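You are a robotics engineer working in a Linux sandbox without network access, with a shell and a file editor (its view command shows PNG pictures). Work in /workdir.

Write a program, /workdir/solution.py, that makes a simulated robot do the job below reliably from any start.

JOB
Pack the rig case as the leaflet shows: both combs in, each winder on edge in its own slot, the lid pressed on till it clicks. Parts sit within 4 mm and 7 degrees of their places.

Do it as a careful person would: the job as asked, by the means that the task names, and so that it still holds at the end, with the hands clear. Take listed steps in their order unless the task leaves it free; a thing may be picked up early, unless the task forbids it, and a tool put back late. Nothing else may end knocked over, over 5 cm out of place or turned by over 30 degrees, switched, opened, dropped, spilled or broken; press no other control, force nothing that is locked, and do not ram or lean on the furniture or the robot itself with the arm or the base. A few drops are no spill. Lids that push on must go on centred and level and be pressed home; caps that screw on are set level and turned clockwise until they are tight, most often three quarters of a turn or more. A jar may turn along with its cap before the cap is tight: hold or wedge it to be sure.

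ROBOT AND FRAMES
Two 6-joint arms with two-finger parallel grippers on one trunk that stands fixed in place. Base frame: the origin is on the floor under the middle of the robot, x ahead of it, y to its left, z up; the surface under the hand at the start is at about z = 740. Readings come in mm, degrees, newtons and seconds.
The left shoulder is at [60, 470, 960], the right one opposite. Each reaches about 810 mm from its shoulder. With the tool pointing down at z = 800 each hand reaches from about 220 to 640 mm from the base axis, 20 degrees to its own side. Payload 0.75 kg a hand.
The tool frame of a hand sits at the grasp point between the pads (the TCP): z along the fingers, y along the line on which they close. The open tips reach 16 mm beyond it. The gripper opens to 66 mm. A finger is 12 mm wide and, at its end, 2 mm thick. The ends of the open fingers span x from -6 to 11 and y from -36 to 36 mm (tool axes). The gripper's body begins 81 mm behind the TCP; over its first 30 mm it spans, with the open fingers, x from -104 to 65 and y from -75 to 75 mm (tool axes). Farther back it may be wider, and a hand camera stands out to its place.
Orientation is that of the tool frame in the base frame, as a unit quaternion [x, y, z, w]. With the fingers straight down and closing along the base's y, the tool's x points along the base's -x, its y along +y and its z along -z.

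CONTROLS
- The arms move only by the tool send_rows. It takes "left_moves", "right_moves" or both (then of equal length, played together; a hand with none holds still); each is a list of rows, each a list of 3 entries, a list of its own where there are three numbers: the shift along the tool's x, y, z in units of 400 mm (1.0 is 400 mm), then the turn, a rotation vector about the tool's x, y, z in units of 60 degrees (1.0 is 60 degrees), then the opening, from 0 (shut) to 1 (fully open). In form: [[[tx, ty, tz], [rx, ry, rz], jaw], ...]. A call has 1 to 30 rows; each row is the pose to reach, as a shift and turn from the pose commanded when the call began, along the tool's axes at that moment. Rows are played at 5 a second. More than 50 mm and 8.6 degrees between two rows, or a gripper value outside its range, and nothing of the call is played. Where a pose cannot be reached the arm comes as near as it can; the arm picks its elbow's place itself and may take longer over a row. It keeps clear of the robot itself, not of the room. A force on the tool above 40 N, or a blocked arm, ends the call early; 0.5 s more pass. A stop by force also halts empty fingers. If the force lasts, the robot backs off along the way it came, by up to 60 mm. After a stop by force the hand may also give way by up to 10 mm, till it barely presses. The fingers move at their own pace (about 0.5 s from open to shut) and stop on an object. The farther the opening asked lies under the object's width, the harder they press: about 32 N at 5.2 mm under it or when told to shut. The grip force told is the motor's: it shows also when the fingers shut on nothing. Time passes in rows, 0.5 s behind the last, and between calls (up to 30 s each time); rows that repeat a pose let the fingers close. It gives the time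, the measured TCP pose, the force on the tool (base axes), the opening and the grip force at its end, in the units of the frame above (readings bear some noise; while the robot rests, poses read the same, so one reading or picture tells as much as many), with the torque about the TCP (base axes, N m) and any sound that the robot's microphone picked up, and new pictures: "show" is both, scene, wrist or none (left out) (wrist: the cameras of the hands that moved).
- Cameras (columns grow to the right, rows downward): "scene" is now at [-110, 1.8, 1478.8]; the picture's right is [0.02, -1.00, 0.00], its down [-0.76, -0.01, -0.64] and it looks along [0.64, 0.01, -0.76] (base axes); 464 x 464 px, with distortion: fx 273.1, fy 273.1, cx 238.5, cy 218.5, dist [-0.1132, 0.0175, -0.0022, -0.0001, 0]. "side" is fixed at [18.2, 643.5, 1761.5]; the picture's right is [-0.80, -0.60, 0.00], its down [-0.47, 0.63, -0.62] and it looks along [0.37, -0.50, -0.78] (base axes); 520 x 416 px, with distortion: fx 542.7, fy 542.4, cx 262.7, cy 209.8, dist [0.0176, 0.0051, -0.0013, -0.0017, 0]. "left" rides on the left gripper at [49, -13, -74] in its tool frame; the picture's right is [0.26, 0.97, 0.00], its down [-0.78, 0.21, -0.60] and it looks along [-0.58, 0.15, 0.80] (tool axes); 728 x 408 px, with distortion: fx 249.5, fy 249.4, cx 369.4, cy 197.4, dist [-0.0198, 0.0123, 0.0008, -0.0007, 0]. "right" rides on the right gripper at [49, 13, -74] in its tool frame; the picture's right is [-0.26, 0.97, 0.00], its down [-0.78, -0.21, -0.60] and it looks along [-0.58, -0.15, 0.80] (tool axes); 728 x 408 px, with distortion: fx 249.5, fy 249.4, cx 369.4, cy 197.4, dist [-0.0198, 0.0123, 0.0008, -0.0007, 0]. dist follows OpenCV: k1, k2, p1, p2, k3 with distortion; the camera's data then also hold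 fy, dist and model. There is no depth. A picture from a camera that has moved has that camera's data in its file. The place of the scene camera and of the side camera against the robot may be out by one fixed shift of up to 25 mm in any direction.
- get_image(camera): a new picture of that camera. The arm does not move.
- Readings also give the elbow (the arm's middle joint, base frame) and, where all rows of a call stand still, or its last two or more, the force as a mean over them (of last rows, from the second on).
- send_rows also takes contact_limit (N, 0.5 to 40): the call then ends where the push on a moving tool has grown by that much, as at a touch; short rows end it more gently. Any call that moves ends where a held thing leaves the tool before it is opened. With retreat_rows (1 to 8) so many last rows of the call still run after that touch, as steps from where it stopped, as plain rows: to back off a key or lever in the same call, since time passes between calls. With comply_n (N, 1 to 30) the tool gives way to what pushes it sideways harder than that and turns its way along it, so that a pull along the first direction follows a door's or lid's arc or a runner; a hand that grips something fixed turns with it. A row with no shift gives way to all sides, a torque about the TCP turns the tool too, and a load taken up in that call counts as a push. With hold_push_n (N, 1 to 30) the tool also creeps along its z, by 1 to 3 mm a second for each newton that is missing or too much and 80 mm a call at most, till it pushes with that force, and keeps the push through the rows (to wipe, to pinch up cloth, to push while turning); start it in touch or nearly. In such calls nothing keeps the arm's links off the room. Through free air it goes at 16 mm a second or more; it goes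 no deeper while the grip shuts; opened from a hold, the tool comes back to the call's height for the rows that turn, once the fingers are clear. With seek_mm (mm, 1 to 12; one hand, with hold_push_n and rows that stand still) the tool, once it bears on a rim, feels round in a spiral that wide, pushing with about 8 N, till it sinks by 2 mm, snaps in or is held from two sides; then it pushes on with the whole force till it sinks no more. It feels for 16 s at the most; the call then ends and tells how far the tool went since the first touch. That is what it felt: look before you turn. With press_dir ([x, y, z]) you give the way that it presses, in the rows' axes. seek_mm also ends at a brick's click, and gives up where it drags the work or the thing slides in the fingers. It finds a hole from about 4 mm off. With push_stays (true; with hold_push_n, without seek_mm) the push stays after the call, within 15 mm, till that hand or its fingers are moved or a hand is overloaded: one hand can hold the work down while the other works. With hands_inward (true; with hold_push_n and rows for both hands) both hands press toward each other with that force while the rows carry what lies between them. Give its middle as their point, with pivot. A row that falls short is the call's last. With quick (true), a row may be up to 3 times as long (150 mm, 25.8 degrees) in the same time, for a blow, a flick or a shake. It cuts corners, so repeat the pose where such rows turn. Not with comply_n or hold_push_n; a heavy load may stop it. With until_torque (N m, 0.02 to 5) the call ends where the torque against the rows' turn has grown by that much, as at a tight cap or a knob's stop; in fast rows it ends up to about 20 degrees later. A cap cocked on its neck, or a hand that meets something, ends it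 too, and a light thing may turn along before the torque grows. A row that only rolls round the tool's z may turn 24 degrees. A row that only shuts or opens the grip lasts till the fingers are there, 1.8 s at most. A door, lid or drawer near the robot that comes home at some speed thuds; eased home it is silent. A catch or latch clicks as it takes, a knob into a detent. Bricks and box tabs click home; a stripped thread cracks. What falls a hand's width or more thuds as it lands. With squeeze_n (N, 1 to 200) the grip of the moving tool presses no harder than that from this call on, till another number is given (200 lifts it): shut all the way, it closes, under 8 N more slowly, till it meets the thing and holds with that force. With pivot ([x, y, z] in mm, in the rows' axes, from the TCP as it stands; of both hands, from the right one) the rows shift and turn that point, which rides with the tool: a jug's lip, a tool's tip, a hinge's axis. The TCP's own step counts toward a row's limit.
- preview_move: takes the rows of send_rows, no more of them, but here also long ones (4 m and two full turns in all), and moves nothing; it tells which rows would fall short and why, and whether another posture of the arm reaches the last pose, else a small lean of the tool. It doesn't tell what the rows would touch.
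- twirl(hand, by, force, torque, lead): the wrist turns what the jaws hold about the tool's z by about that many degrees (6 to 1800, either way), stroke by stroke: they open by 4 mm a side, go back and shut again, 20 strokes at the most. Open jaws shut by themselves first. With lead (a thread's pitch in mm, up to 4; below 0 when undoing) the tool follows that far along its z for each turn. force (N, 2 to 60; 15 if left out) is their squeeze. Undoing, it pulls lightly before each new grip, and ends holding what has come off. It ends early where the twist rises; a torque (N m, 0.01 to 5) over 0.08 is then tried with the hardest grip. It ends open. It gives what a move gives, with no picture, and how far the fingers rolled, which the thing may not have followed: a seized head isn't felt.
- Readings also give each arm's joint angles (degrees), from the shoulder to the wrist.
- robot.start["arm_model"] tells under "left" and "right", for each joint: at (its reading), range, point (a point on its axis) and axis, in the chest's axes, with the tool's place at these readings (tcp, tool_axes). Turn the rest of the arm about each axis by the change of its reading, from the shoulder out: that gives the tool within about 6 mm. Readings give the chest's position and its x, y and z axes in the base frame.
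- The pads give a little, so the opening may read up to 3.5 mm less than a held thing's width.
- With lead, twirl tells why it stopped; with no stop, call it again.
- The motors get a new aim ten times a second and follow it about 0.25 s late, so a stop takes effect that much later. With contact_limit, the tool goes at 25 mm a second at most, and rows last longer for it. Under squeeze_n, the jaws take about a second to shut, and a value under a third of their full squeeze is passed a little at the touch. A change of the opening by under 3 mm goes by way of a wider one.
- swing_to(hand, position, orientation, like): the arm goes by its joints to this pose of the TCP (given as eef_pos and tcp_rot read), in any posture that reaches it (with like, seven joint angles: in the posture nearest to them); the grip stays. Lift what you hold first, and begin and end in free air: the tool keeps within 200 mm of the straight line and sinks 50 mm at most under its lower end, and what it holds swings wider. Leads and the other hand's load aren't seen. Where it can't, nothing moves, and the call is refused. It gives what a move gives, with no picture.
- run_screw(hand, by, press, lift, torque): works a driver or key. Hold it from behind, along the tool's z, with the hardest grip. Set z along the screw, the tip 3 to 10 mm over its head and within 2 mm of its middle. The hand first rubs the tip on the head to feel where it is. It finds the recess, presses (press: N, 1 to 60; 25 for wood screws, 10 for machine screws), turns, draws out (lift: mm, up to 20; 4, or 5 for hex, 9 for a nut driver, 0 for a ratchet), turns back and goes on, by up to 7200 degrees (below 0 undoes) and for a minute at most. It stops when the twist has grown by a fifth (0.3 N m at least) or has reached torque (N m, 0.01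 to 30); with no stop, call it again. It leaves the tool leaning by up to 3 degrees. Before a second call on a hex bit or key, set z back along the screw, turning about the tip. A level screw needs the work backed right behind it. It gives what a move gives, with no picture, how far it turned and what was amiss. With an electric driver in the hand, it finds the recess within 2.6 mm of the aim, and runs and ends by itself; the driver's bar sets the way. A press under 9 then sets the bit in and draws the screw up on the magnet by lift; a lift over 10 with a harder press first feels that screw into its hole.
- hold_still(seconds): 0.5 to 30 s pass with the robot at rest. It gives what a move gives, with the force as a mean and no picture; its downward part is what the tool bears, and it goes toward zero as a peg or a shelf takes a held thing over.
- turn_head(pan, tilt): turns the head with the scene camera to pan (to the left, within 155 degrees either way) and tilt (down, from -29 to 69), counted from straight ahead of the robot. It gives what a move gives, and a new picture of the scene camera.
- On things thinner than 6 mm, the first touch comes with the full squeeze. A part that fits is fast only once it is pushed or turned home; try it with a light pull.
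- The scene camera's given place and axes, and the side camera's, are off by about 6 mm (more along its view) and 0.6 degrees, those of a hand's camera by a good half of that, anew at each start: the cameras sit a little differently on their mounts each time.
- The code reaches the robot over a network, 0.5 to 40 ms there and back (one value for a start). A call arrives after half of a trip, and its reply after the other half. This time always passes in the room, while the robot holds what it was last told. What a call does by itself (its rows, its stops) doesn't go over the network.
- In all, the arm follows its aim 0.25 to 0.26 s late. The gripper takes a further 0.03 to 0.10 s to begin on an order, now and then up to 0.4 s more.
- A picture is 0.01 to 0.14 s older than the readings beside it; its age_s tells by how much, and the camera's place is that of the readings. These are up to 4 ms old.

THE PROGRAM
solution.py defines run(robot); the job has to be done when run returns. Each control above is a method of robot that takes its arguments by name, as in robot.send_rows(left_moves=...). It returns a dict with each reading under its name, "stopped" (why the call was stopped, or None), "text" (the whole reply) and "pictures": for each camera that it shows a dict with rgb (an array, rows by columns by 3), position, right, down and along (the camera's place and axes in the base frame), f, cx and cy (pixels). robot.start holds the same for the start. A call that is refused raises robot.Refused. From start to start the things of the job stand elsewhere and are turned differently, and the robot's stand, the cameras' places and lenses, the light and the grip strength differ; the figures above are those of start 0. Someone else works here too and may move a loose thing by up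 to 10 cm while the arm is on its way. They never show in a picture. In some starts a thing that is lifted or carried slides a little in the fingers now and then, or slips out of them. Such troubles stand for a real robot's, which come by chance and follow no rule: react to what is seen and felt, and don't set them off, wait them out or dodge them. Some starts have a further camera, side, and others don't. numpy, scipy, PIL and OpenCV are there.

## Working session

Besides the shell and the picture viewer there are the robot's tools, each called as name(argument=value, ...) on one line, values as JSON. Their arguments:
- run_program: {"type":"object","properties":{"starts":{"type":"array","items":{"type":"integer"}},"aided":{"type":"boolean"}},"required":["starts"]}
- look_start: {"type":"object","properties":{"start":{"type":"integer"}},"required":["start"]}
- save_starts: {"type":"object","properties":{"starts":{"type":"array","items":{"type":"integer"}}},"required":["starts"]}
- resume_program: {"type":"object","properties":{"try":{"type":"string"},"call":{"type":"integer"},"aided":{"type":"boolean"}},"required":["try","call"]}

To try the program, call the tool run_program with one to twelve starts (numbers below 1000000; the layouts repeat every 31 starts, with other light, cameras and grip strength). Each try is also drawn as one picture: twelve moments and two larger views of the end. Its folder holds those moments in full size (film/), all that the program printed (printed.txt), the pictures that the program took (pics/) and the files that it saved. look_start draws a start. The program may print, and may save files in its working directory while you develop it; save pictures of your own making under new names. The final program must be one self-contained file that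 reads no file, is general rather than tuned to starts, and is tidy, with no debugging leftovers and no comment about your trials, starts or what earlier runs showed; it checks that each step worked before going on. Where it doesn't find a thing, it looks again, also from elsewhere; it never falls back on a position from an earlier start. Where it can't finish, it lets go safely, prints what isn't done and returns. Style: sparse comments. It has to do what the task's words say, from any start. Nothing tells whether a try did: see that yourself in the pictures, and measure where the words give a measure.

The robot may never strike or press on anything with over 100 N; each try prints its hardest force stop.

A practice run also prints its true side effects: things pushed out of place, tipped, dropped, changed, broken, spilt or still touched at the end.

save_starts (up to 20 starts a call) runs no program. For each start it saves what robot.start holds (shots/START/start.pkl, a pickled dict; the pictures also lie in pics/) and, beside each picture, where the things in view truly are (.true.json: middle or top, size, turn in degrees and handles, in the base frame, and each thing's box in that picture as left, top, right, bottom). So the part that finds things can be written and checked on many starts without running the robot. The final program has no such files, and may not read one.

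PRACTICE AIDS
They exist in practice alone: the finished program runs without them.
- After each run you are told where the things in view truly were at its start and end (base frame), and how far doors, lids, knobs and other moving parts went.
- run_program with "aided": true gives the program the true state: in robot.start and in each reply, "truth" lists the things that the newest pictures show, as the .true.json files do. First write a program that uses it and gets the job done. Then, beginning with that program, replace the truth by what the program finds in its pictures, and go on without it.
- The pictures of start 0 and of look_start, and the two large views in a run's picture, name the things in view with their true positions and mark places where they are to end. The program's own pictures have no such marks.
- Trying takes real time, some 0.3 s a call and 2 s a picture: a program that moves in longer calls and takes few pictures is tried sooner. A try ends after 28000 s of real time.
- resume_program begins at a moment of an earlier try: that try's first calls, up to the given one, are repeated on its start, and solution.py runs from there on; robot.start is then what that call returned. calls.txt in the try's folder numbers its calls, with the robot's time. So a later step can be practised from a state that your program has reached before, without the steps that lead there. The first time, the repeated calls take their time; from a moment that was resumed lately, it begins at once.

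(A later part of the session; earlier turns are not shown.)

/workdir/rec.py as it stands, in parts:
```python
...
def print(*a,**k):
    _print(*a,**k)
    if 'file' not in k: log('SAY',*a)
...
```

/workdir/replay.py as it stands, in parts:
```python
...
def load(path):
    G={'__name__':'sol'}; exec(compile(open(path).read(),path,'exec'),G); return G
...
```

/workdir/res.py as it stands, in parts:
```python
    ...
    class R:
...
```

```bash
cd /workdir && cat src/h_plan.py src/i_pack.py
```

```text
# ---------------------------------------------------------------- choosing a grasp

Plan = collections.namedtuple('Plan', 'cost arm face grasp span held purpose goal')
HOVER = 55.


def girth(thing, face):
    """Half the width between the fingers and half the height, for a grasp from that face."""
    return thing.handle[[2, 1] if face % 2 else [1, 2]]


def grasps(thing, face):
    """Tool poses in the part's frame that take it from that face, and their costs."""
    length, top = thing.handle[0], girth(thing, face)[1]
    offsets = [-39, -13, 13, 39] if thing.kind == 'comb' else [x for x in range(-48, 49, 12) if abs(x) < length - 12]
    tools, costs = [], []
    for flip, pitch, offset, shallow in itertools.product((0, 180), range(-48, 49, 8), offsets, (0, 4)):
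        lowest = (TIP - PAD)[2] * np.cos(pitch * DEG) + 5 * abs(np.sin(pitch * DEG))
        height = max(top - 7, lowest + 1.2 - top) + shallow
        if height - lowest < top - 6:
            tools.append(turn(EX, 90 * face) @ turn(EZ, flip) @ pose((offset, 0, height)) @ DOWN
                         @ turn(EY, pitch) @ pose(-PAD))
            wanted = .55 * length * np.sign(pitch + .1) * (face % 2)
            costs.append(((pitch - 20) / 24) ** 2 + ((offset - wanted) / (18 if thing.winder else 12)) ** 2 + shallow)
    return np.array(tools), np.array(costs)


def pick_costs(arm, thing, T, face, tools, terrain):
    """For each grasp the cheapest way to make it, askew if the arm is too short for a square one."""
    width, top = girth(thing, face)
    U = turn(EX, 90 * face)
    pads = np.tile(np.eye(4), (len(tools), 1, 1))
    pads[:, :3, 3] = tools[:, :3] @ np.r_[PAD, 1]
    best, made, spans = np.full(len(tools), np.inf), tools.copy(), np.zeros(len(tools))
    resting = terrain.depth(apply(T, thing.hull), 4) + 3
    skews = [(((roll * width / 10) ** 2 / min(top, 12) + (yaw / 7) ** 2), roll, yaw)
             for roll in range(-30, 31, 5) for yaw in range(-48, 49, 8) if width * abs(np.sin(roll * DEG)) < .35 * top]
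    for penalty, roll, yaw in sorted(skews):
        lift = (width + 5) * abs(np.sin(roll * DEG)) * (top < 10)
        span = (2 * width + 10 * abs(np.sin(yaw * DEG))) / np.cos(yaw * DEG)
        local = pads @ U @ pose(lift * EZ) @ turn(EZ, yaw) @ turn(EX, roll) @ inv(U) @ np.linalg.inv(pads) @ tools
        world = T @ local
        cost = penalty + np.maximum(arm.strain(world), arm.strain(shifted(world, HOVER * EZ)) / 2)
        hopeful = np.flatnonzero(cost < best)
        swung = apply(world[hopeful] @ np.linalg.inv(tools[hopeful]), thing.hull)
        cost[hopeful] += terrain.crowding(world[hopeful], span + 10) + (terrain.depth(swung, 4) - resting).clip(0) / 2
        better = cost < best
        best[better], made[better], spans[better] = cost[better], local[better], span
    return best, made, spans


def goal_costs(arm, thing, face, tools, goals, penalties, terrain=None):
    """For each grasp the cheapest of the part's goal poses, and its cost."""
    world = goals[:, None] @ tools
    cost = penalties[:, None] + np.maximum(arm.strain(world), arm.strain(shifted(world, HOVER * EZ)) / 2)
    cost[world[..., 2, 2] > -.4] = np.inf
    if terrain:
        cost[np.isfinite(cost)] += terrain.crowding(world[np.isfinite(cost)], 2 * girth(thing, face)[0] + 6)
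    return cost.min(0), goals[cost.argmin(0)]


def homes(thing):
    """The part's packed poses with their costs; a winder may go into its slot leaning a little."""
    foot, scale = -thing.half[2] * EZ * .5, 3 if thing.winder else .8
    options = [(like, (lean / scale) ** 2) for lean in range(-12, 13, 2)
               for like in thing.likes(thing.home @ about(foot, turn(EX, lean)))]
    return tuple(np.array(column) for column in zip(*options))


def free_spots(thing, face, terrain, otherwise):
    """Poses with that face up on empty parts of the board; if there is none, the pose `otherwise`."""
    stance = turn(EZ, 90) @ turn(EX, -90 * face)
    hull = apply(stance, thing.hull)
    places = lattice((-145, -330), (95, 330), (15, 30)) @ np.eye(2, 3) - hull[:, 2].min() * EZ
    free = terrain.height(places[:, None] + hull, 20).max(1) < 1
    free &= terrain.height(places[:, None] + 1.2 * hull.clip(-70, 70)).min(1) > -1
    return np.array([pose(place) @ turn(EZ, yaw) @ stance for place in places[free] for yaw in (0, 180)] or [otherwise])


def plan_move(cell, thing, giver=None):
    """The best next move for a part: home, or first onto the board, into the other hand, or along the table."""
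    terrain, plans = cell.terrain(thing), []
    face = thing.face(EZ - EY * giver.side if giver else EZ)
    upright = face % 2 == 0 if thing.winder else face == 0
    tools, base = grasps(thing, face)
    spots = free_spots(thing, face, terrain, giver.source if giver else thing.pose)
    onward = norm(spots[:, :3, 3] - thing.pose[:3, 3]) / 300 + (5 if upright or giver else 15)
    homeward = upright and thing.base.packed
    homing = {arm: goal_costs(arm, thing, face, tools, *homes(thing), terrain) for arm in cell.arms if homeward}
    if homeward:
        onward += np.min([(arm.strain(spots[:, None] @ tools) + base + homing[arm][0]).min(1) for arm in homing], 0)
    for arm in cell.arms:
        if arm is giver:
            continue
        cost, made, spans = pick_costs(arm, thing, thing.pose, face, tools, terrain)
        if giver:
            hand = np.vstack([finger_points(2 * girth(thing, face)[0] + 16), HOUSING_POINTS])
            cost += (10 - hand_distance(apply(inv(giver.tool) @ thing.pose @ made, hand), giver.width + 10)).clip(0) ** 2
        routes = {'aside': goal_costs(arm, thing, face, tools, spots, onward)}
        if homeward:
            routes['home'] = homing[arm]
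        elif not (upright or giver):
            routes['pass'] = pass_costs(arm, thing, face, tools, terrain)
        for purpose, (ending, goals) in routes.items():
            k = np.argmin(base + cost + ending)
            plans.append(Plan(base[k] + cost[k] + ending[k], arm, face, made[k], spans[k], tools[k], purpose, goals[k]))
    if not giver and girth(thing, face)[1] < 10 and cheapest(plans).cost > 20:
        plans += drag_plans(cell, thing, face, terrain)
    best = cheapest(plans)
    if best.cost > 150:
        raise Setback('no grasp in reach')
    return best


def pass_costs(arm, thing, face, tools, terrain):
    """As goal_costs, for holding the part out between the arms with its next face and a free end toward the other."""
    place = pose((*apply(arm.stand, 390 * EX)[:2], 85)) @ turn(EX, -45 * arm.side)
    goals = np.array([place @ turn(EZ, yaw) @ turn(EX, -90 * face) for yaw in (0, 180)])
    bottom_offered = (goals[:, 2, 2] < 0) * (2 if thing.winder or face == 2 else 40)
    cost, goals = goal_costs(arm, thing, face, tools, goals, bottom_offered, terrain)
    covered = apply(tools, PAD - np.outer([15, 70], EZ))[..., 0]
    free_end = thing.half[0] + np.maximum(covered.min(1), -covered.max(1))
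    return cost + (48 - free_end).clip(0) ** 2 / 2, goals


def drag_plans(cell, thing, face, terrain):
    """Ways to slide a flat part under a fingertip to where it can be grasped."""
    (tools, base), top = grasps(thing, face), girth(thing, face)[1]
    level = turn(EZ, heading(thing.pose[:3, 0])) @ turn(EX, -90 * face)
    core = thing.hull * (1 - [8, 1, 4] / thing.half)
    depth = terrain.depth(apply(thing.pose, core), 0)
    xs = np.unique(np.clip(thing.pose[0, 3] + np.array([-25, -12, -6, 0, 6, 12, 20, 35]), TABLE_EDGE + 12, 205))
    for x, dy in itertools.product(xs, (0, -40, 40, -100, 100, -170, 170, -250, 250)):
        goal = shifted(level, (x, thing.pose[1, 3] + dy, 0))
        ground = terrain.height(apply(goal, core))
        goal[2, 3] = ground.max() + top
        offset = gap(thing.pose, goal)[:3]
        free = terrain.depth(apply(thing.pose, core) + np.linspace(0, offset * [1, 1, 0], 30)[:, None], 0).max() < depth + 1
        if free and np.ptp(ground) < 1 and norm(offset[:2]) > 3 * max(1, -offset[2]) and abs(goal[1, 3]) < 410 - thing.half[0]:
            cost = min((pick_costs(arm, thing, goal, face, tools, terrain)[0] + base).min() for arm in cell.arms)
            ahead = thing.pose[:3, 0] * thing.half[0] * np.clip(offset @ thing.pose[:3, 0] / 300, -.35, .35)
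            effort, arm, tool = plan_touch(cell, terrain, thing.pose[:3, 3] + ahead + top * EZ, -10 * EZ, offset - 10 * EZ)
            grasp = inv(thing.pose) @ tool
            yield Plan(8 + norm(offset) / 50 + cost + effort / 2, arm, face, grasp, 0, grasp, 'drag', goal)


def plan_aside(cell, arm):
    """A free place on the board for what the hand holds."""
    thing, terrain = arm.load, cell.terrain()
    face = thing.face(-arm.tool[:3, 2])
    spots = free_spots(thing, face, terrain, arm.source)
    way = norm(spots[:, :3, 3] - thing.pose[:3, 3]) / 100 - 2 * spots[:, :3, 0] @ thing.pose[:3, 0]
    cost = way + arm.strain(spots @ inv(arm.grip))
    if not np.isfinite(cost).any():
        raise Setback('no free place in reach')
    return spots[cost.argmin()]


def plan_touch(cell, terrain, spot, *ways):
    """The cost, the arm and the pose of its shut fingers on a point, from where they can push these ways."""
    options = []
    for arm in cell.arms:
        tools = arm.leanings(spot) @ DOWN @ pose(-TIP)
        tools[:, :3, 3] += tools[:, :3, 0] * np.clip(30 * tools[:, 2, :1], -5, 5)
        cost = sum(arm.strain(shifted(tools, way)) for way in (HOVER * EZ, *ways)) + 8 * (1 + tools[:, 2, 2])
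        cost += terrain.crowding(shifted(tools, 2 * EZ), 0) + 4 * abs(tools[:, 2, 1]) + .5 * (arm in cell.parked)
        options.append((cost.min(), arm, tools[cost.argmin()]))
    return cheapest(options)


# ---------------------------------------------------------------- picking and placing

def approach(cell, thing, giver=None):
    """Brings a hand over the part and looks, until the part is seen to lie as planned."""
    for round_ in range(4):
        plan, before = plan_move(cell, thing, giver), thing.pose
        normal = (thing.pose @ turn(EX, 90 * plan.face))[:3, 2]
        plan.arm.jaw = 2 * girth(thing, plan.face)[0] + 30 if giver else WIDE
        cell.transit(plan.arm, shifted(thing.pose @ plan.grasp, HOVER * normal))
        view = cell.look(plan.arm)
        righted = [thing.pose @ turn(EX, 180)] * (thing.kind == 'comb' and plan.face == 2)
        if not cell.follow(view, thing, spread([4, 4, 2], [2.5, 2.5, 4]), righted):
            thing.pose = thing.pose if giver else None
            raise Setback('not where it was')
        if not (round_ or giver) and strike_missing(cell, Chart(view), thing):
            take_stock(cell)
        elif max(apart(before, thing.pose)) < 6:
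            return plan
    raise Setback('does not lie still')


def drag(cell, thing, plan):
    arm, tool, offset = plan.arm, thing.pose @ plan.grasp, gap(thing.pose, plan.goal)[:3]
    offset += 2 * unit(offset * [1, 1, 0])
    cell.set_jaw(arm, 0)
    cell.glide(arm, shifted(tool, 12 * EZ), pace=.2)
    cell.glide(arm, *(shifted(tool, way) for way in (-10 * EZ, offset - 10 * EZ, offset + 50 * EZ)), pace=.12)
    unmoved = [thing.pose @ turn(EX, roll) for roll in (-18, 0, 18)]
    thing.pose, arm.jaw = plan.goal, WIDE
    if not cell.follow(cell.look(arm), thing, spread([6, 6, 2], [3, 3, 6]), unmoved):
        thing.pose = None
        raise Setback('did not slide as meant')
    note('dragged', thing, plan.goal)


def pick(cell, thing, plan, giver=None):
    """Takes the part from where it lies, or from the other hand."""
    arm, width, terrain = plan.arm, 2 * girth(thing, plan.face)[0], cell.terrain(thing)
    normal, tool = (thing.pose @ turn(EX, 90 * plan.face))[:3, 2], thing.pose @ plan.grasp
    openings = np.minimum(plan.span + np.array([16, 13, 10, 7]), WIDE)
    arm.jaw = min(openings, key=lambda opening: terrain.crowding(tool, opening) - opening / 4)
    cell.glide(arm, shifted(tool, 20 * normal), pace=.2)
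    for step, height in enumerate((12, 4, 0, 0)):
        if step == 2 and not cell.follow(cell.look(arm), thing, spread(1.5, 2)):
            raise Setback('not seen between the fingers')
        pad = apply(arm.tool, PAD)
        miss = apply(thing.pose @ plan.grasp, PAD) + height * normal - pad
        if norm(miss) > 1.2:
            cell.nudge(arm, miss, pad)
    note('grasp', thing, arm.tool @ inv(plan.grasp))
    cell.set_jaw(arm, 0)
    if not width - 5 < arm.width < plan.span + 4:
        raise Setback('the fingers missed it')
    arm.load, arm.grip, arm.source = thing, inv(plan.held), giver.source if giver else thing.pose
    if giver:
        giver.load = None
        cell.set_jaw(giver, giver.width + 12)
        cell.withdraw(giver, 55)
        cell.park(giver)
    else:
        cell.glide(arm, shifted(arm.tool, (52 - apply(thing.pose, thing.hull)[:, 2].min()) * EZ), pace=.3)
    askew = [arm.tool @ inv(nudged(plan.held, share * gap(plan.held, plan.grasp) * [0, 0, 0, 0, 1, 1]))
             for share in np.linspace(0, 1, int(apart(plan.held, plan.grasp)[1] / 7) + 1)[1:] if width > 20]
    cell.follow_load(arm, cell.look(arm), askew)
    note('held %s' % (gap(inv(arm.grip), plan.held)[3:] / DEG).round())


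def observe(cell, arm, homing):
    """Corrects the load's pose and, on its way home, that of the case and of the comb that takes it."""
    view, base = cell.look(arm), arm.load.base
    if homing:
        cell.follow_case(view)
        if base is not cell.case:
            cell.follow(view, base, spread([.4, .4, .1], [.05, .05, .2]))
        cell.follow_load(arm, view)


def lower(cell, arm, goal, rims):
    """Brings the load over the pose goal() and feels it down past rims at these heights; tells if it got past."""
    thing, top, bottom = arm.load, max(rims, default=0), min(rims, default=0)
    weights, play, near = ([1, .5], 1, 7) if thing.winder else ([1, 1], .3, 3)

    def miss():
        return apply(goal() @ inv(thing.pose), thing.foot) - thing.foot

    observe(cell, arm, rims)
    cell.glide(arm, shifted(goal(), (top + 14) * EZ) @ inv(arm.grip), pace=.2)
    note('aligned', thing, goal())
    observe(cell, arm, rims)
    held_up = wiggles = slides = 0
    for _ in range(45):
        height, yaw = -miss()[2], gap(thing.pose, goal())[5]
        blocked = held_up > 3 and arm.force[2] > 3 or held_up > 10
        note('p %.1f f %.1f w %d' % (held_up, arm.force[2], wiggles), thing, goal())
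        if height < .8 or blocked and (wiggles == 3 or not rims or height < near):
            break
        if rims and abs(yaw) > play * DEG and (blocked or height > bottom):
            cell.roll(arm, .8 * yaw / arm.tool[2, 2])
        offset = miss()[:2]
        beside = norm(offset * weights) > .5
        if blocked and (slides == 3 or not beside):
            wiggles, slides, step = wiggles + 1, 0, 1 if arm.force[2] < 7 else -1
            cell.wiggle(arm, 1.5 + 1.5 * wiggles, step)
            observe(cell, arm, rims)
        elif blocked:
            slides, step = slides + 1, .5 if arm.force[2] < 7 else -1
            cell.nudge(arm, np.r_[unit(offset) * np.clip(norm(offset), .8, 2.5), -step], thing.foot)
        else:
            wary = beside and any(0 < height - rim < 5 for rim in rims)
            step = 1.5 if wary else min(3.5 if height > bottom - 2 else 5, height + .5)
            gain = np.interp(norm(offset), (1, 4), (.55, .8))
            cell.nudge(arm, np.r_[np.clip(gain * offset, -3, 3), -step], thing.foot)
        held_up = max((1 if blocked else .85) * held_up + step - (height + miss()[2]), 0)
    return not rims or -miss()[2] < bottom - 2.5


def place(cell, arm, goal, homing):
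    """Sets the load down at a pose, lets go, and looks where it came to lie."""
    thing = arm.load
    base = thing.base if homing else cell.case
    seat = inv(base.pose) @ goal
    cell.transit(arm, shifted(goal, 50 * EZ) @ inv(arm.grip))
    for _ in range(2):
        if lower(cell, arm, lambda: base.pose @ seat, RIMS[thing.kind] if homing else ()):
            break
        cell.glide(arm, shifted(goal, 45 * EZ) @ inv(arm.grip))
    else:
        raise Setback('does not go in')
    let_go(cell, arm)
    if not cell.follow(cell.look(arm), thing, spread([2, 2, 3], 3)):
        thing.pose = None
        raise Setback('not where it was set down')
    note('released', thing, goal)


def let_go(cell, arm):
    arm.load = None
    if not arm.jaw:
        cell.set_jaw(arm, arm.width + 10)
    cell.withdraw(arm)
    arm.jaw = WIDE


def pack(cell, thing):
    """Brings a part to its place, if need be by way of the other hand or the board; aside if its comb is not in."""
    for _ in range(6):
        plan = approach(cell, thing)
        if plan.purpose == 'drag':
            drag(cell, thing, plan)
            continue
        pick(cell, thing, plan)
        if plan.arm.strain(plan.goal @ inv(plan.arm.grip)) > 30 or apart(inv(plan.arm.grip), plan.held)[1] > 14:
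            plan = plan._replace(purpose='aside', goal=plan_aside(cell, plan.arm))
        if plan.purpose == 'pass':
            giver = plan.arm
            cell.transit(giver, plan.goal @ inv(giver.grip))
            cell.follow_load(giver, cell.look(giver))
            plan = approach(cell, thing, giver)
            pick(cell, thing, plan, giver)
        place(cell, plan.arm, plan.goal, plan.purpose == 'home')
        if plan.purpose == 'home':
            break
        if not thing.base.packed:
            return
    if not (thing.check_seat() or audit(cell, [thing])):
        raise Setback('does not sit right')


def recover(cell):
    """Takes the hands clear of the work, setting down on the board what they hold."""
    for arm in sorted(set(cell.arms) - cell.parked, key=lambda arm: bool(arm.load)):
        arm.mishaps.append(arm.q)
        with contextlib.suppress(Setback):
            if arm.load:
                cell.withdraw(arm, 30)
                place(cell, arm, plan_aside(cell, arm), False)
                continue
        with contextlib.suppress(Setback):
            let_go(cell, arm)


def press_lid(cell):
    """Presses beside the handle with shut fingers until the lid clicks."""
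    spot = cell.lid.pose[:3, 3] + [-22, 0, 0]
    _, arm, tool = plan_touch(cell, cell.terrain(), spot, -50 * EZ)
    cell.transit(arm, shifted(tool, 45 * EZ))
    cell.set_jaw(arm, 0)
    cell.glide(arm, shifted(tool, 14 * EZ), pace=.2)
    for _ in range(25):
        cell.shift(arm, np.outer([2, 4], -EZ))
        note('press %.1f %s' % (arm.force[2], np.round(apply(arm.tool, TIP) - spot, 1)))
        if arm.force[2] > (20 if cell.clicked else 33):
            break
    cell.withdraw(arm, 55)
    if not cell.clicked:
        raise Setback('no click')
```

```bash
cd /workdir && cat drift.py; cat lg.sh; cat rec.py; ls runs 2>/dev/null | tail -30; ls
```

```text
import sys; sys.path.insert(0,'/workdir')
from replay import *
import numpy as np
np.set_printoptions(precision=1,suppress=True,linewidth=160)
d='runs/'+sys.argv[1]; a=int(sys.argv[2]); n=int(sys.argv[3]); G=load(d+'/solution.py'); D=G['DEG']
o=G['Cell'].conclude
def f(c,arm,r,aim):
    if G['Rec'].n>=a: print(G['Rec'].n,arm.name,'aim',aim/D,'q-aim',(arm.q-aim)/D,'way',arm.way[:3],'F',arm.force,r['t'])
    return o(c,arm,r,aim)
G['Cell'].conclude=f
replay(G,d,n)
#!/bin/bash
# lg.sh run from to
awk -F'[[ ]' -v a=$2 -v b=$3 '($2>=a&&$2<=b)' runs/$1/log.txt | grep -v "follow case" | sed 's/ winder//; s/moved \[[^]]*\]//; s/corr \[[^]]*\]//; s/ [0-9]*s\]/]/; s/  */ /g' | cut -c1-${4:-170}


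import os, pickle, time, traceback
_F=[None]
def log(*a):
    if _F[0] is None: _F[0]=open(os.environ.get('LOGF','log.txt'),'w')
    with np.printoptions(precision=1,suppress=True,linewidth=200):
        print('[%d %.0fs]'%(Rec.n,Rec.t),*[round(float(x),2) if isinstance(x,(float,np.floating)) else ' '.join(str(x).split()).replace('[ ','[') for x in a],file=_F[0],flush=True)
class Rec:
    n=0;t=0;truth=[];all={};origin=None
    def __init__(s,robot):
        s.r=robot;s.start=robot.start;s.Refused=robot.Refused;s.f=None if type(robot).__name__=='Replay' else open('rec.pkl','wb');s.put('start',{},s.start)
    def put(s,name,kw,r):
        if isinstance(r,dict):
            Rec.t=r.get('t',Rec.t)
            if r.get('pictures'):
                Rec.truth=[t for t in r.get('truth',[]) if 'yaw' in t]
                for t in Rec.truth:
                    if t['name']=='case kit board' and Rec.origin is None: Rec.origin=np.array(t['centre'])+[25,0,2]
                    Rec.all[t['name']+(str(np.round(np.array(t['centre'])/20)) if 'comb' in t['name'] else '')]=t
            r={**r,'pictures':{c:{k:v for k,v in p.items() if k!='rgb'} for c,p in r.get('pictures',{}).items()}}
        if s.f: pickle.dump((name,kw,r),s.f);s.f.flush()
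    def __getattr__(s,name):
        def call(**kw):
            Rec.n+=1
            try: r=getattr(s.r,name)(**kw)
            except s.Refused as e:
                s.put(name,kw,str(e)); log('REFUSED',name,e); raise
            s.put(name,kw,r)
            if r.get('stopped'): log('STOPPED',r['stopped'])
            for k in r:
                if not k.startswith(('left','right','chest','head')) and k not in ('stopped','text','t','truth','pictures','taken'): log('EXTRA',k,r[k])
            return r
        return call
def true_near(thing):
    c=[t for t in Rec.truth if thing.name in t['name']]
    if not c or thing.pose is None or Rec.origin is None: return ''
    t=min(c,key=lambda t:norm(np.array(t['centre'])-Rec.origin-thing.pose[:3,3]))
    yaw=np.arctan2(thing.pose[1,0],thing.pose[0,0])/DEG-t['yaw']-90*(thing.kind=='comb')
    return 'est-true %s yaw %.1f tilt %.1f/%d'%(np.round(thing.pose[:3,3]+Rec.origin-t['centre'],1),(yaw+90)%180-90,np.arccos(np.clip(thing.pose[2,2],-1,1))/DEG,t['tilt'])
def tw(t): return np.r_[t[:3],t[3:]/DEG]
def note(tag,thing=None,goal=None): log('   ',tag,*(['off',tw(gap(goal,thing.pose))] if thing else []))
_print=print
def print(*a,**k):
    _print(*a,**k)
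    if 'file' not in k: log('SAY',*a)
def _wrap(owner,name,after):
    f=getattr(owner,name) if not isinstance(owner,dict) else owner[name]
    def g(*a,**k):
        t=time.process_time(); r=f(*a,**k); _T[name]=_T.get(name,0)+time.process_time()-t; after(r,*a,**k); return r
    if isinstance(owner,dict): owner[name]=g
    else: setattr(owner,name,g)
_T={}
def _keep(r,v,*a,**k): v.last=r; v.fits=getattr(v,'fits',[])+[r]
_wrap(View,'locate',_keep); _wrap(View,'track',_keep)
def _look(v,cell,arm,**k): v.n=Rec.n; log('  look',arm.name,'' if v.located else 'UNLOCATED','' if arm.calibrated else 'mount %.2f'%arm.mount_share,'n',v.last.matched,'share',v.last.share,'corr',tw(gap(v.last.motion@v.last.pose,v.last.pose)),'w',arm.width); HOOK('look',v,cell,arm)
_wrap(Cell,'look',_look)
def _follow(r,cell,v,thing,*a,**k): (thing.packed and norm(v.pose[:3,3]-thing.pose[:3,3])>150 and r) or log('    follow',thing.name,r,v.last.matched,v.last.share,'moved',tw(gap(inv(v.last.motion)@v.last.pose,v.last.pose)),true_near(thing)); HOOK('follow',v,cell,thing)
_wrap(Cell,'follow',_follow)
def _move(r,cell,arm,postures,*a,**k): norm(gap(arm.tool_at(postures[-1]),arm.tool)[:3])>7 and log('      move',arm.name,'err',tw(gap(arm.tool_at(postures[-1]),arm.tool)),'dq*10',(arm.q-postures[-1])/DEG*10,'q',np.round(arm.q/DEG))
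_wrap(Cell,'move',_move)
def _plan(p,cell,thing,giver=None):
    U=turn(EX,-90*p.face)
    log('PLAN',thing.name,'at',thing.pose[:3,3],p.arm.name,p.purpose,'cost',p.cost,'face',p.face,'pad',apply(U@p.held,PAD),'pitch',np.arcsin((U@p.held)[2,0])/DEG,'skew',gap(U@p.held,U@p.grasp)[3:]/DEG,'goal',p.goal[:3,3],'lean',np.arccos(min(1,abs(p.goal[2,2])))/DEG)
_wrap(globals(),'plan_move',_plan)
def HOOK(*a): pass
cv2.setNumThreads(1)
_run=run
def run(robot):
    try: _run(Rec(robot))
    except Exception:
        log(traceback.format_exc()); print('CRASH',traceback.format_exc()[-300:])
    log('cpu',time.process_time(),{k:round(v,1) for k,v in _T.items()})
011_start9
012_start12
012_start16
012_start18
012_start20
012_start25
012_start29
013_start18
014_start18
014_start2
014_start23
014_start24
014_start26
014_start27
014_start28
014_start3
015_start0
015_start1
015_start10
015_start11
015_start33
015_start34
015_start4
015_start5
015_start6
015_start7
015_start8
015_start9
016_start6
017_start6
G.json
__pycache__
aid.py
bun.py
bun2.py
desc.py
dev.py
drift.py
ds
dsl.py
ed.py
exp.py
fin.py
fing.py
fitlid.py
fr.py
fr2.py
goodbad.py
held.py
kerr.pkl
kerr.py
kerr2.py
lag.pkl
lagdata.py
lagfit.py
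leaf.pkl
lg.sh
mk.sh
mkds.py
mkds2.py
mkfol.py
mkheld.py
mklid.py
moved.py
pic.py
pics
plantest.py
probe_lib.py
pt.sh
rec.py
replay.py
res.py
runs
see.py
shots
snap.py
solution.py
src
src_015
src_old
start0
tab.py
tab.txt
tb.py
tch.py
tconf.py
tconf2.py
tf.py
tfol.py
tfol2.py
tg.py
th.py
thp.py
thv.py
tl.py
tl2.py
tleaf.py
tlid.py
tmap.py
tprev.py
v
```

```bash
cd /workdir && export OMP_NUM_THREADS=1 && timeout 550 python3 drift.py 015_start11 250 386 2>&1 | grep " left " | cut -c1-200 | tail -50
```

```text
258 left aim [-41.1  50.7  61.4   3.4  61.6 136.8] q-aim [-0.2  0.7  0.3  0.1  0.2  0. ] way [ 1.  1. -1.] F [-8.8  8.3  1.7] 419.0
259 left aim [-41.1  44.5  58.4   3.   68.6 137.6] q-aim [-0.1  2.7  0.9  0.1 -0.3 -0.3] way [ 1. -1. -1.] F [-0.9  0.9 -6.6] 420.7
260 left aim [-41.1  44.5  58.4   3.   68.6 137.6] q-aim [-0.1  2.7  0.9  0.  -0.3 -0.3] way [ 1. -1. -1.] F [-0.2 -0.5 -7. ] 421.4
261 left aim [-44.7  42.7  58.1  -1.1  69.6  42.8] q-aim [0.  2.9 0.1 0.2 0.4 0.2] way [-1.  1. -1.] F [ 2.  -1.3 -6. ] 425.1
262 left aim [-48.   45.9  56.1  -5.1  70.  -51.8] q-aim [ 0.1  0.5  0.9  0.  -0.1  0.6] way [-1.  1. -1.] F [-13.   13.8  -1.3] 428.5
263 left aim [ -51.1   49.4   52.5   -8.9   69.3 -139.5] q-aim [0.1 0.6 0.4 0.2 0.3 0.3] way [-1.  1. -1.] F [-12.2  15.8   0. ] 431.8
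264 left aim [ -51.1   49.4   52.5   -8.9   69.3 -139.5] q-aim [0.1 0.6 0.3 0.2 0.4 0.2] way [-1.  1. -1.] F [-11.2  15.3  -0.3] 432.5
265 left aim [ -51.2   50.9   54.2   -8.6   67.2 -139.7] q-aim [ 0.1  0.1  0.6 -0.1 -0.4  0.1] way [-1.  1.  1.] F [ 3.5 -3.6  3.9] 434.3
266 left aim [ -51.2   50.9   54.2   -8.6   67.2 -139.7] q-aim [ 0.1  0.1  0.7 -0.1 -0.4  0.1] way [-1.  1.  1.] F [ 3.5 -2.8  3.1] 435.0
267 left aim [ -51.2   51.2   54.4   -8.7   66.7 -139.7] q-aim [ 0.1 -0.   0.8 -0.1 -0.3  0. ] way [-1.  1.  1.] F [ 3.  -3.9  3.2] 436.2
268 left aim [ -51.2   51.5   54.5   -8.7   66.3 -139.6] q-aim [ 0.1 -0.   0.9 -0.  -0.4 -0. ] way [-0.8  1.   1. ] F [ 1.8 -0.9  3.5] 437.1
269 left aim [ -51.2   51.8   54.5   -8.7   66.  -139.5] q-aim [ 0.1  0.1  0.9  0.  -0.5 -0.1] way [-0.7  1.   1. ] F [ 1.4 -0.8  3.1] 438.0
270 left aim [ -51.1   52.2   54.5   -8.7   65.6 -139.4] q-aim [ 0.   0.1  0.9  0.  -0.5 -0.2] way [-0.8  1.   0.8] F [0.3 1.5 2.8] 439.0
271 left aim [ -51.1   52.6   54.4   -8.8   65.3 -139.3] q-aim [-0.1  0.2  1.   0.1 -0.2 -0.3] way [-0.3  1.   0.7] F [-7.1  9.4  1.6] 439.9
272 left aim [ -51.    53.1   54.6   -8.8   64.6 -139.1] q-aim [-0.1  0.3  0.8  0.1 -0.2 -0.2] way [0.4 1.  0.5] F [-5.1  7.   2.8] 440.9
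273 left aim [ -51.    53.6   54.6   -8.9   64.1 -139.1] q-aim [-0.1  0.2  0.8  0.2 -0.2 -0.1] way [1. 1. 1.] F [-4.9  5.8  3.1] 441.8
274 left aim [ -51.2   53.8   54.6   -8.9   63.9 -139.2] q-aim [ 0.1  0.2  0.8  0.1 -0.3 -0. ] way [0.4 1.  1. ] F [-0.3  0.2  3.1] 442.7
275 left aim [ -51.2   53.8   54.6   -8.9   63.9 -139.2] q-aim [ 0.1  0.2  0.8  0.2 -0.3 -0.1] way [-0.7  1.   1. ] F [-5.2  6.6  1.9] 444.0
276 left aim [ -51.1   47.9   52.2   -8.4   69.6 -140. ] q-aim [-0.1  3.   0.6  0.1 -0.  -0.2] way [-0.2 -1.  -1. ] F [-1.3  1.9 -6.1] 445.7
277 left aim [ -51.1   47.9   52.2   -8.4   69.6 -140. ] q-aim [-0.1  2.9  0.5 -0.1 -0.  -0.2] way [-0.2 -1.  -1. ] F [ 3.  -5.4 -5.1] 446.7
278 left aim [   0.1   -2.2   87.7    0.    75.3 -114.5] q-aim [-0.2  1.8  0.2 -0.  -0.3 -0.1] way [ 1. -1.  1.] F [12.5 -0.8  4.5] 451.6
305 left aim [ -62.7   23.4  108.5   -2.8   47.1 -160.7] q-aim [ 0.1  0.3 -0.3 -0.   0.1  0.1] way [-1.  1.  1.] F [ 2.1 -3.   4.2] 494.7
306 left aim [ -62.7   23.4  108.5   -2.8   47.1 -160.7] q-aim [ 0.1  0.4 -0.2  0.   0.   0.1] way [-1.  1.  1.] F [ 2.8 -1.8  4.9] 495.4
307 left aim [ -62.4   28.1  109.1   -2.    41.9 -161. ] q-aim [-0.1  0.2 -0.2 -0.3  0.2  0.3] way [0.8 1.  1. ] F [ 0.4 -2.4  4.2] 497.4
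308 left aim [ -62.4   29.1  109.3   -2.    40.7 -160.9] q-aim [-0.1  0.   0.1 -0.3  0.1  0.3] way [0.8 1.  1. ] F [ 1.6 -2.8  5.1] 498.5
309 left aim [ -62.6   30.3  109.3   -2.1   39.5 -161.1] q-aim [ 0.2 -0.1  0.2 -0.2  0.4  0.5] way [1. 1. 1.] F [-0.6 -0.4  4. ] 499.8
310 left aim [ -62.6   30.3  109.3   -2.1   39.5 -161.1] q-aim [ 0.2 -0.1  0.2 -0.2  0.4  0.5] way [-1.   1.   0.9] F [0.  0.9 4.1] 500.6
311 left aim [ -62.6   31.5  107.9   -2.1   39.8 -161.1] q-aim [ 0.1 -1.3  1.6 -0.2  0.1  0.5] way [-1.   1.   0.9] F [-0.4  1.2  2.8] 501.4
312 left aim [ -62.4   32.6  107.2   -2.1   39.4 -160.8] q-aim [-0.1 -2.3  2.3 -0.2  0.5  0.2] way [-0.7  1.  -1. ] F [0.5 0.2 3.3] 502.3
313 left aim [ -62.4   32.6  107.2   -2.1   39.4 -160.8] q-aim [-0.2 -2.3  2.3 -0.   0.4 -0.1] way [ 1.  1. -1.] F [-0.1 -0.7  4.1] 503.8
314 left aim [ -62.5   19.5  107.2   -2.3   50.1 -160.7] q-aim [-0.2 -0.4  2.  -0.1  0.9  0.1] way [ 0.6 -1.  -1. ] F [-1.   0.5 -6.6] 505.7
315 left aim [ -62.5   19.5  107.2   -2.3   50.1 -160.7] q-aim [-0.2 -0.4  1.9 -0.1  0.9  0.1] way [ 0.6 -1.  -1. ] F [-1.   1.5 -6.3] 506.4
316 left aim [-40.3  33.4  93.9 -66.3  34.5   6. ] q-aim [ 0.1 -2.   2.7  0.9  0.7 -0.5] way [ 1.  1. -1.] F [-8.4  6.8  3. ] 511.1
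317 left aim [-40.3  33.4  93.9 -66.3  34.5   6. ] q-aim [ 0.1 -2.   2.6  0.8  0.7 -0.5] way [ 1.  1. -1.] F [-8.9  6.5  2.5] 511.9
328 left aim [-40.3  33.4  93.9 -66.3  34.5   6. ] q-aim [ 0.2 -1.6  2.2  0.7  0.5 -0.6] way [ 1.  1. -1.] F [-1.8  2.1  3.1] 531.9
329 left aim [-36.2  21.5 101.5 -62.1  39.2   3.9] q-aim [ 0.1  0.   1.3  0.9  0.4 -1.1] way [ 1. -1.  1.] F [ 9.2 -7.3 -5. ] 533.7
330 left aim [ 0.  -1.8 86.9 -0.  75.   2.9] q-aim [ 1.   1.3 -0.8 -0.7  2.1  1.1] way [ 1. -1. -1.] F [ 1.1 -0.5 -7.4] 537.1
374 left aim [-46.1  25.1 106.8   6.2  78.4  13.9] q-aim [ 0.4 -2.4  1.4 -0.1  1.   0.2] way [-1.  1.  1.] F [ 1.7 -1.3  2.9] 602.3
375 left aim [-46.1  25.1 106.8   6.2  78.4  13.9] q-aim [ 0.4 -2.4  1.5 -0.1  0.9  0.2] way [-1.  1.  1.] F [ 1.5 -1.9  4.1] 603.1
376 left aim [-46.1  30.2 106.2   6.2  73.7  13.1] q-aim [ 0.4 -2.5  2.7  0.1  0.6  0.7] way [-1.  1. -1.] F [-4.7  6.7  3. ] 605.2
377 left aim [-46.5  33.4 104.6   6.1  72.1  12.7] q-aim [ 0.2 -2.6  2.9  0.2  0.4  0.5] way [-1.  1. -1.] F [-4.7  6.3  3.8] 607.5
378 left aim [-46.1  34.5 104.6   6.4  70.9  12.8] q-aim [ 0.  -2.5  2.8  0.   0.4  0.3] way [-1.  1. -1.] F [-5.5  4.9  4. ] 608.8
379 left aim [-46.1  34.5 104.6   6.4  70.9  12.8] q-aim [ 0.  -2.4  2.7  0.   0.4  0.3] way [ 1.   1.  -0.7] F [-6.2  5.2  3.3] 609.6
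380 left aim [-46.   35.1 104.5   6.4  70.5  12.8] q-aim [ 0.  -2.4  2.8 -0.   0.3  0.4] way [ 1.   1.  -0.7] F [-7.1  6.   3.7] 610.6
381 left aim [-46.   35.1 104.5   6.4  70.5  12.8] q-aim [ 0.  -2.4  2.7 -0.   0.2  0.4] way [ 1.  1. -1.] F [-7.1  7.1  4.2] 611.5
382 left aim [-46.1  23.9 105.6   5.9  78.   14.5] q-aim [ 0.  -0.6  2.2  0.1  0.5 -0. ] way [ 0.9 -1.  -1. ] F [-1.3 -1.4 -7. ] 613.5
383 left aim [-46.1  23.9 105.6   5.9  78.   14.5] q-aim [ 0.  -0.6  2.2  0.2  0.6  0.3] way [ 0.9 -1.  -1. ] F [ 0.  -0.4 -6. ] 614.2
384 left aim [-48.6  34.6  77.   -9.7  67.8 -60.9] q-aim [ 0.3 -2.   2.8  0.1  0.6  0.7] way [-1.  1. -1.] F [-8.2 10.3  0.1] 617.7
385 left aim [ -50.7   59.4   39.6  -24.3   55.2 -131.3] q-aim [ 0.  -3.4  6.   0.  -1.1  0.7] way [-1.  1. -1.] F [-12.9  17.6   0.8] 621.0
386 left aim [ -51.    51.9   42.5  -23.2   57.4 -132.5] q-aim [ 0.2  2.6  0.3 -0.4 -0.4 -0.1] way [-1. -1. -1.] F [-1.1  2.1 -6.3] 622.5
```

```bash
cd /workdir && ./lg.sh 015_start11 304 314; python3 - <<'E'
import pickle
f=open('runs/015_start11/rec.pkl','rb'); R=[]
try:
    while 1: R.append(pickle.load(f))
except EOFError: pass
for i in (309,311,312):
    print(i,R[i][1]); print(R[i][2]['text'][:900]); print([k for k in R[i][2]])
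E
```

```text
[306] look left n 363 share 0.9 w 66.1
[306] follow short red True 108 0.94 est-true [0.4 -0.5 -0.7] yaw -0.3 tilt 90.6/90
[310] look left n 86 share 0.77 w 41.9
[310] follow short red True 129 0.93 est-true [0.2 -0. -1.2] yaw -0.3 tilt 90.7/90
[312] grasp off [1. -1.2 -5.1 0.1 -0.3 0.2]
[314] move left err [-4. 5.2 12.8 -0.2 0. -0.2] dq*10 [-1.4 -25.6 11.6 -1.4 12. 1.4] q [-63. 19. 109. -2. 51. -161.]
309 {'left_moves': [[[0.000338, 0.0009136, 0.0052149], [-0.0, -0.0, 0.0], np.float64(0.6318217503421585)], [[0.000676, 0.0018272, 0.0104298], [-0.0, -0.0, 0.0], np.float64(0.6318217503421585)], [[0.001014, 0.0027408, 0.0156447], [-0.0, -0.0, -0.0], np.float64(0.6318217503421585)], [[0.0013521, 0.0036544, 0.0208596], [-0.0, -0.0, 0.0], np.float64(0.6318217503421585)]]}
t: 499.8
left_eef_pos: [239.5, 114.5, 760.8]
left_tcp_rot: [0.766, -0.643, -0.002, 0.013]
left_ft_force: [-0.6, -0.4, 4.0]
left_ft_torque: [0.27, 0.13, -0.05]
left_grip_width: 41.9
left_grip_force: 0.0
left_joint angles: [62.5, 30.2, 0.0, 109.5, 2.3, 39.9, 160.6]
left_elbow: [154.1, 289.9, 1189.1]
right_eef_pos: [477.0, -470.8, 1081.6]
right_tcp_rot: [0.831, 0.537, 0.125, 0.081]
right_ft_force: [7.9, 2.0, 1.4]
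right_ft_torque: [0.04, -0.09, -0.04]
right_grip_width: 65.9
right_grip_force: 0.1
right_joint angles: [-0.1, -0.2, 0.0, 87.8, 0.0, 75.2, 114.0]
right_elbow: [118.9, -469.8, 1260.3]
left joints allow a turn about the tool's z of: [0.0, -10.0]
chest position: [-0.1, -0.1, 959.9]
chest axes: [[1.0, 0.0, 0.0], [0.0, 1.0, 0.0], [0.0, 0.0, 1.0]]
head pan, tilt: [0.0, 48.0]
['stopped', 'text', 't', 'left_eef_pos', 'left_tcp_rot', 'left_ft_force', 'left_ft_torque', 'left_grip_width', 'left_grip_force', 'left_joint angles', 'left_elbow', 'right_eef_pos', 'right_tcp_rot', 'right_ft_force', 'right_ft_torque', 'right_grip_width', 'right_grip_force', 'right_joint angles', 'right_elbow', "left joints allow a turn about the tool's z of", 'chest position', 'chest axes', 'head pan, tilt', 'truth', 'pictures']
311 {'left_moves': [[[0.006737, -0.0023955, 0.0042208], [-0.0, 0.0, -0.0], np.float64(0.6318217503421585)], [[0.013474, -0.0047909, 0.0084415], [-0.0, -0.0, -0.0], np.float64(0.6318217503421585)]]}
t: 501.4
left_eef_pos: [239.3, 114.7, 760.6]
left_tcp_rot: [0.765, -0.643, -0.002, 0.013]
left_ft_force: [-0.4, 1.2, 2.8]
left_ft_torque: [0.15, 0.03, -0.08]
left_grip_width: 41.9
left_grip_force: 0.0
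left_joint angles: [62.5, 30.2, 0.0, 109.5, 2.3, 39.9, 160.6]
left_elbow: [154.1, 289.9, 1189.1]
left hand out of reach, approached as far as the arm can: row 1 (row 1: the arm would meet the robot's body; short by 3.0 mm and 0.0 degrees)
right_eef_pos: [476.8, -470.9, 1081.7]
right_tcp_rot: [0.831, 0.537, 0.125, 0.081]
right_ft_force: [7.1, 0.2, 1.7]
right_ft_torque: [0.08, -0.04, -0.04]
right_grip_width: 65.9
right_grip_force: 0.2
right_joint angles: [-0.1, -0.2, 0.0, 87.9, 0.0, 75.2, 114.0]
right_elbow: [118.0, -470.0, 1260.0]
left joints allow a turn about the tool's z of: [0.0, -10.0]
chest position: [-0.1, -0.1, 959.9]
chest axes: [[1.0, 0.0, 0.0], [0.0, 1.0, 0.0], [0.0, 0.0, 1.0]]
he
['stopped', 'text', 't', 'left_eef_pos', 'left_tcp_rot', 'left_ft_force', 'left_ft_torque', 'left_grip_width', 'left_grip_force', 'left_joint angles', 'left_elbow', 'left hand out of reach, approached as far as the arm can', 'right_eef_pos', 'right_tcp_rot', 'right_ft_force', 'right_ft_torque', 'right_grip_width', 'right_grip_force', 'right_joint angles', 'right_elbow', "left joints allow a turn about the tool's z of", 'chest position', 'chest axes', 'head pan, tilt', 'truth', 'pictures']
312 {'left_moves': [[[0.0021543, -0.003049, 0.0064931], [-0.0, -0.0, -0.0], np.float64(0.6318217503421585)], [[0.0043085, -0.0060981, 0.0129862], [-0.0, -0.0, 0.0], np.float64(0.6318217503421585)]]}
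t: 502.3
left_eef_pos: [239.2, 114.8, 760.5]
left_tcp_rot: [0.765, -0.643, -0.002, 0.013]
left_ft_force: [0.5, 0.2, 3.3]
left_ft_torque: [0.14, 0.03, -0.04]
left_grip_width: 41.9
left_grip_force: 0.0
left_joint angles: [62.5, 30.3, 0.0, 109.5, 2.3, 39.9, 160.6]
left_elbow: [154.1, 289.9, 1189.1]
left hand out of reach, approached as far as the arm can: row 2 (row 2: the arm would meet the robot's body; short by 6.0 mm and 0.0 degrees)
right_eef_pos: [476.8, -470.9, 1081.8]
right_tcp_rot: [0.831, 0.537, 0.125, 0.081]
right_ft_force: [7.0, 0.4, 1.5]
right_ft_torque: [0.04, -0.1, 0.0]
right_grip_width: 65.9
right_grip_force: 0.0
right_joint angles: [-0.1, -0.2, 0.0, 87.9, 0.0, 75.2, 114.0]
right_elbow: [118.0, -470.0, 1260.0]
left joints allow a turn about the tool's z of: [0.0, -10.0]
chest position: [-0.1, -0.1, 959.9]
chest axes: [[1.0, 0.0, 0.0], [0.0, 1.0, 0.0], [0.0, 0.0, 1.0]]
head p
['stopped', 'text', 't', 'left_eef_pos', 'left_tcp_rot', 'left_ft_force', 'left_ft_torque', 'left_grip_width', 'left_grip_force', 'left_joint angles', 'left_elbow', 'left hand out of reach, approached as far as the arm can', 'right_eef_pos', 'right_tcp_rot', 'right_ft_force', 'right_ft_torque', 'right_grip_width', 'right_grip_force', 'right_joint angles', 'right_elbow', "left joints allow a turn about the tool's z of", 'chest position', 'chest axes', 'head pan, tilt', 'truth', 'pictures']
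```

```bash
cd /workdir && cat > keys.py <<'E'
import pickle,glob,sys,collections
import numpy as np
for d in sorted(glob.glob('runs/'+sys.argv[1])):
    try: f=open(d+'/rec.pkl','rb')
    except: continue
    R=[]
    try:
        while 1: R.append(pickle.load(f))
    except EOFError: pass
    for i,(n,kw,r) in enumerate(R):
        if not isinstance(r,dict): print(d,i,'REFUSED',r); continue
        for k in r:
            if k.startswith(('left ','right ')) and 'allow a turn' not in k:
                h=k.split()[0]
                print(d,i,k[:22],r[k][:150],r[h+'_eef_pos'],r[h+'_tcp_rot'],r[h+'_joint angles'],r[h+'_grip_width'])
E
python3 keys.py "01[1-7]*" | cut -c1-330
```

```text
runs/012_start18 63 right hand out of reac row 16 (row 16: the arm would meet the robot's body; short by 4.0 mm and 1.0 degrees) [273.2, -37.5, 810.2] [-0.588, 0.738, -0.331, 0.026] [76.3, 51.4, 0.0, 65.3, -31.5, 87.5, 7.5] 66.0
runs/012_start18 239 right hand out of reac row 2 (row 2: the arm would meet the robot's body; short by 6.0 mm and 0.0 degrees) [316.4, 41.7, 825.1] [0.941, 0.014, 0.33, 0.07] [76.2, 52.8, 0.0, 59.7, -42.1, 71.2, -90.1] 25.0
runs/012_start18 240 right hand out of reac row 1 (row 1: the arm would meet the robot's body; short by 4.0 mm and 0.0 degrees) [316.4, 41.4, 824.7] [0.941, 0.014, 0.33, 0.07] [76.2, 52.8, 0.0, 59.7, -42.1, 71.2, -90.1] 25.0
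runs/012_start18 241 right hand out of reac row 1 (row 1: the arm would meet the robot's body; short by 5.0 mm and 0.0 degrees) [316.4, 41.3, 824.3] [0.941, 0.015, 0.33, 0.07] [76.2, 52.8, 0.0, 59.7, -42.1, 71.2, -90.1] 25.0
runs/012_start18 243 right hand out of reac row 1 (row 1: the arm would meet the robot's body; short by 5.0 mm and 0.0 degrees) [316.4, 41.0, 823.8] [0.941, 0.015, 0.329, 0.071] [76.2, 52.9, 0.0, 59.8, -42.1, 71.1, -90.1] 25.0
runs/012_start18 244 right hand out of reac row 5 (row 5: the arm is stretched; short by 16.0 mm and 0.0 degrees) [329.8, 64.6, 1000.4] [0.942, 0.0, 0.333, 0.052] [75.4, 56.8, 0.0, 17.7, -39.7, 98.3, -113.2] 25.0
runs/012_start18 245 right hand out of reac row 1 (row 1: the arm is stretched; short by 41.0 mm and 2.0 degrees) [330.8, 63.6, 1001.7] [0.942, -0.003, 0.332, 0.051] [75.2, 56.9, 0.0, 17.2, -39.7, 98.7, -113.2] 65.8
runs/012_start18 247 REFUSED row 1 steps farther than a row can; nothing moved
runs/012_start18 248 REFUSED row 1 steps farther than a row can; nothing moved
runs/012_start18 249 REFUSED row 1 steps farther than a row can; nothing moved
runs/012_start18 250 REFUSED row 1 steps farther than a row can; nothing moved
runs/012_start18 251 REFUSED row 1 steps farther than a row can; nothing moved
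runs/012_start18 252 REFUSED row 1 steps farther than a row can; nothing moved
runs/012_start18 253 REFUSED row 1 steps farther than a row can; nothing moved
runs/012_start18 254 REFUSED row 1 steps farther than a row can; nothing moved
runs/012_start18 255 REFUSED row 1 steps farther than a row can; nothing moved
runs/012_start18 256 REFUSED row 1 steps farther than a row can; nothing moved
runs/012_start18 257 REFUSED row 1 steps farther than a row can; nothing moved
runs/012_start18 258 REFUSED row 1 steps farther than a row can; nothing moved
runs/012_start18 259 REFUSED row 1 steps farther than a row can; nothing moved
runs/012_start18 260 REFUSED row 1 steps farther than a row can; nothing moved
runs/012_start18 261 REFUSED row 1 steps farther than a row can; nothing moved
runs/012_start18 262 REFUSED row 1 steps farther than a row can; nothing moved
runs/012_start18 263 REFUSED row 1 steps farther than a row can; nothing moved
runs/012_start18 264 REFUSED row 1 steps farther than a row can; nothing moved
runs/012_start18 265 REFUSED row 1 steps farther than a row can; nothing moved
runs/012_start18 266 REFUSED row 1 steps farther than a row can; nothing moved
runs/012_start18 267 REFUSED row 1 steps farther than a row can; nothing moved
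runs/012_start18 268 REFUSED row 1 steps farther than a row can; nothing moved
runs/012_start18 269 REFUSED row 1 steps farther than a row can; nothing moved
runs/012_start18 270 REFUSED row 1 steps farther than a row can; nothing moved
runs/012_start18 271 REFUSED row 1 steps farther than a row can; nothing moved
runs/012_start18 272 REFUSED row 1 steps farther than a row can; nothing moved
runs/012_start18 273 REFUSED row 1 steps farther than a row can; nothing moved
runs/012_start18 274 REFUSED row 1 steps farther than a row can; nothing moved
runs/012_start18 275 REFUSED row 1 steps farther than a row can; nothing moved
runs/012_start18 276 REFUSED row 1 steps farther than a row can; nothing moved
runs/012_start18 277 REFUSED row 1 steps farther than a row can; nothing moved
runs/012_start18 278 REFUSED row 1 steps farther than a row can; nothing movedTraceback (most recent call last):
  File "/workdir/keys.py", line 15, in <module>
    print(d,i,k[:22],r[k][:150],r[h+'_eef_pos'],r[h+'_tcp_rot'],r[h+'_joint angles'],r[h+'_grip_width'])
                                ~^^^^^^^^^^^^^^
KeyError: 'left_eef_pos'
```

```bash
cd /workdir && cat src/c_fingers.py
```

```text
# ---------------------------------------------------------------- the gripper

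TIP = np.array([3., 0, 15.6])
PAD = TIP - 5 * EZ
WIDE = 66.
DOWN = turn(EY, 180)
HOUSINGS = [((-38, 38), (-75, 75), (-110, -81)), ((-34, 34), (-34, 34), (-235, -110)),
            ((-110, -34), (-24, 24), (-155, -108)), ((38, 57), (-24, 24), (-90, -69)),
            ((57, 66), (-24, 24), (-92, -81))]


def finger_edges(width):
    """The outline of both fingers as their own camera sees it, in the tool's frame."""
    points, along, change = [], [], []
    back, front = np.array([-1.75, width / 2 - .06, 15.55]), np.array([7.86, width / 2 - .06, 15.5])
    inner, outer, thick = np.array([-.356, .098, -1]), np.array([.206, .421, -1]), 2.7 * EY
    for side in SIDES:
        for a, b, n in ((back + 55 * inner, back + 3 * inner, 30),
                        (.85 * back + .15 * front, .15 * back + .85 * front, 8),
                        (front + thick + 2 * outer, front + thick + 26 * outer, 20)):
            points.append(np.linspace(a, b, n) * [1, side, 1])
            along.append(np.tile(unit(b - a) * [1, side, 1], (n, 1)))
            change.append(np.tile(side * EX, (n, 1)))
    return Edges(np.vstack(points), np.vstack(along), np.vstack(change))


def finger_hulls(width):
    """Convex pieces that cover the fingers; each row is a level z with its x and y spans."""
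    blade = [(15.8, -2, 8.2, 0, 2.9), (-55, -27, 23, 6.8, 32.5)]
    knuckle = [(-22, 0, 16, 4, 18), (-42, 0, 26, 6, 26), (-55, 0, 27, 7.5, 29), (-80, -29, 22, 8.6, 34)]
    return [np.array([(x, side * (width / 2 + y), z) for z, *s in piece for x in s[:2] for y in s[2:]])
            for piece in (blade, knuckle) for side in SIDES]


def finger_points(width):
    shares = np.array([0, .07, .14, .22, .32, .45, .6, .8, 1])[:, None, None]
    return np.vstack([(hull[:4] + shares * (hull[4:] - hull[:4])).reshape(-1, 3) for hull in finger_hulls(width)[:2]])


HOUSING_POINTS = np.vstack([lattice(*np.transpose(spans), (25, 25, 200)) for spans in HOUSINGS])
HAND_CORNERS = np.vstack([lattice(*np.transpose(spans)) for spans in HOUSINGS])


def hand_distance(points, width):
    """How far sets of points in the tool's frame keep from the hand; the housings count as 10 mm larger."""
    fingers = finger_points(width).reshape(2, -1, 4, 3)
    slices = np.concatenate([fingers[:, :-1:2], fingers[:, 2::2]], 2).reshape(-1, 8, 3)
    lo = np.vstack([slices.min(1), np.array(HOUSINGS)[..., 0] - 10])
    hi = np.vstack([slices.max(1), np.array(HOUSINGS)[..., 1] + 10])
    return np.min([norm(points - np.clip(points, a, b)) for a, b in zip(lo, hi)], (0, -1))
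```

```bash
cd /workdir && sed -i "s/if not isinstance(r,dict): print(d,i,'REFUSED',r); continue/if not isinstance(r,dict): continue/; s/and 'allow a turn' not in k:/and 'allow a turn' not in k and 'left_eef_pos' in r:/" keys.py && python3 keys.py "01[1-7]*" | grep -v 012_start18 | sed 's/runs.//; s/hand out of reac//' | cut -c1-250
```

```text
015_start11 311 left h row 1 (row 1: the arm would meet the robot's body; short by 3.0 mm and 0.0 degrees) [239.3, 114.7, 760.6] [0.765, -0.643, -0.002, 0.013] [62.5, 30.2, 0.0, 109.5, 2.3, 39.9, 160.6] 41.9
015_start11 312 left h row 2 (row 2: the arm would meet the robot's body; short by 6.0 mm and 0.0 degrees) [239.2, 114.8, 760.5] [0.765, -0.643, -0.002, 0.013] [62.5, 30.3, 0.0, 109.5, 2.3, 39.9, 160.6] 41.9
```

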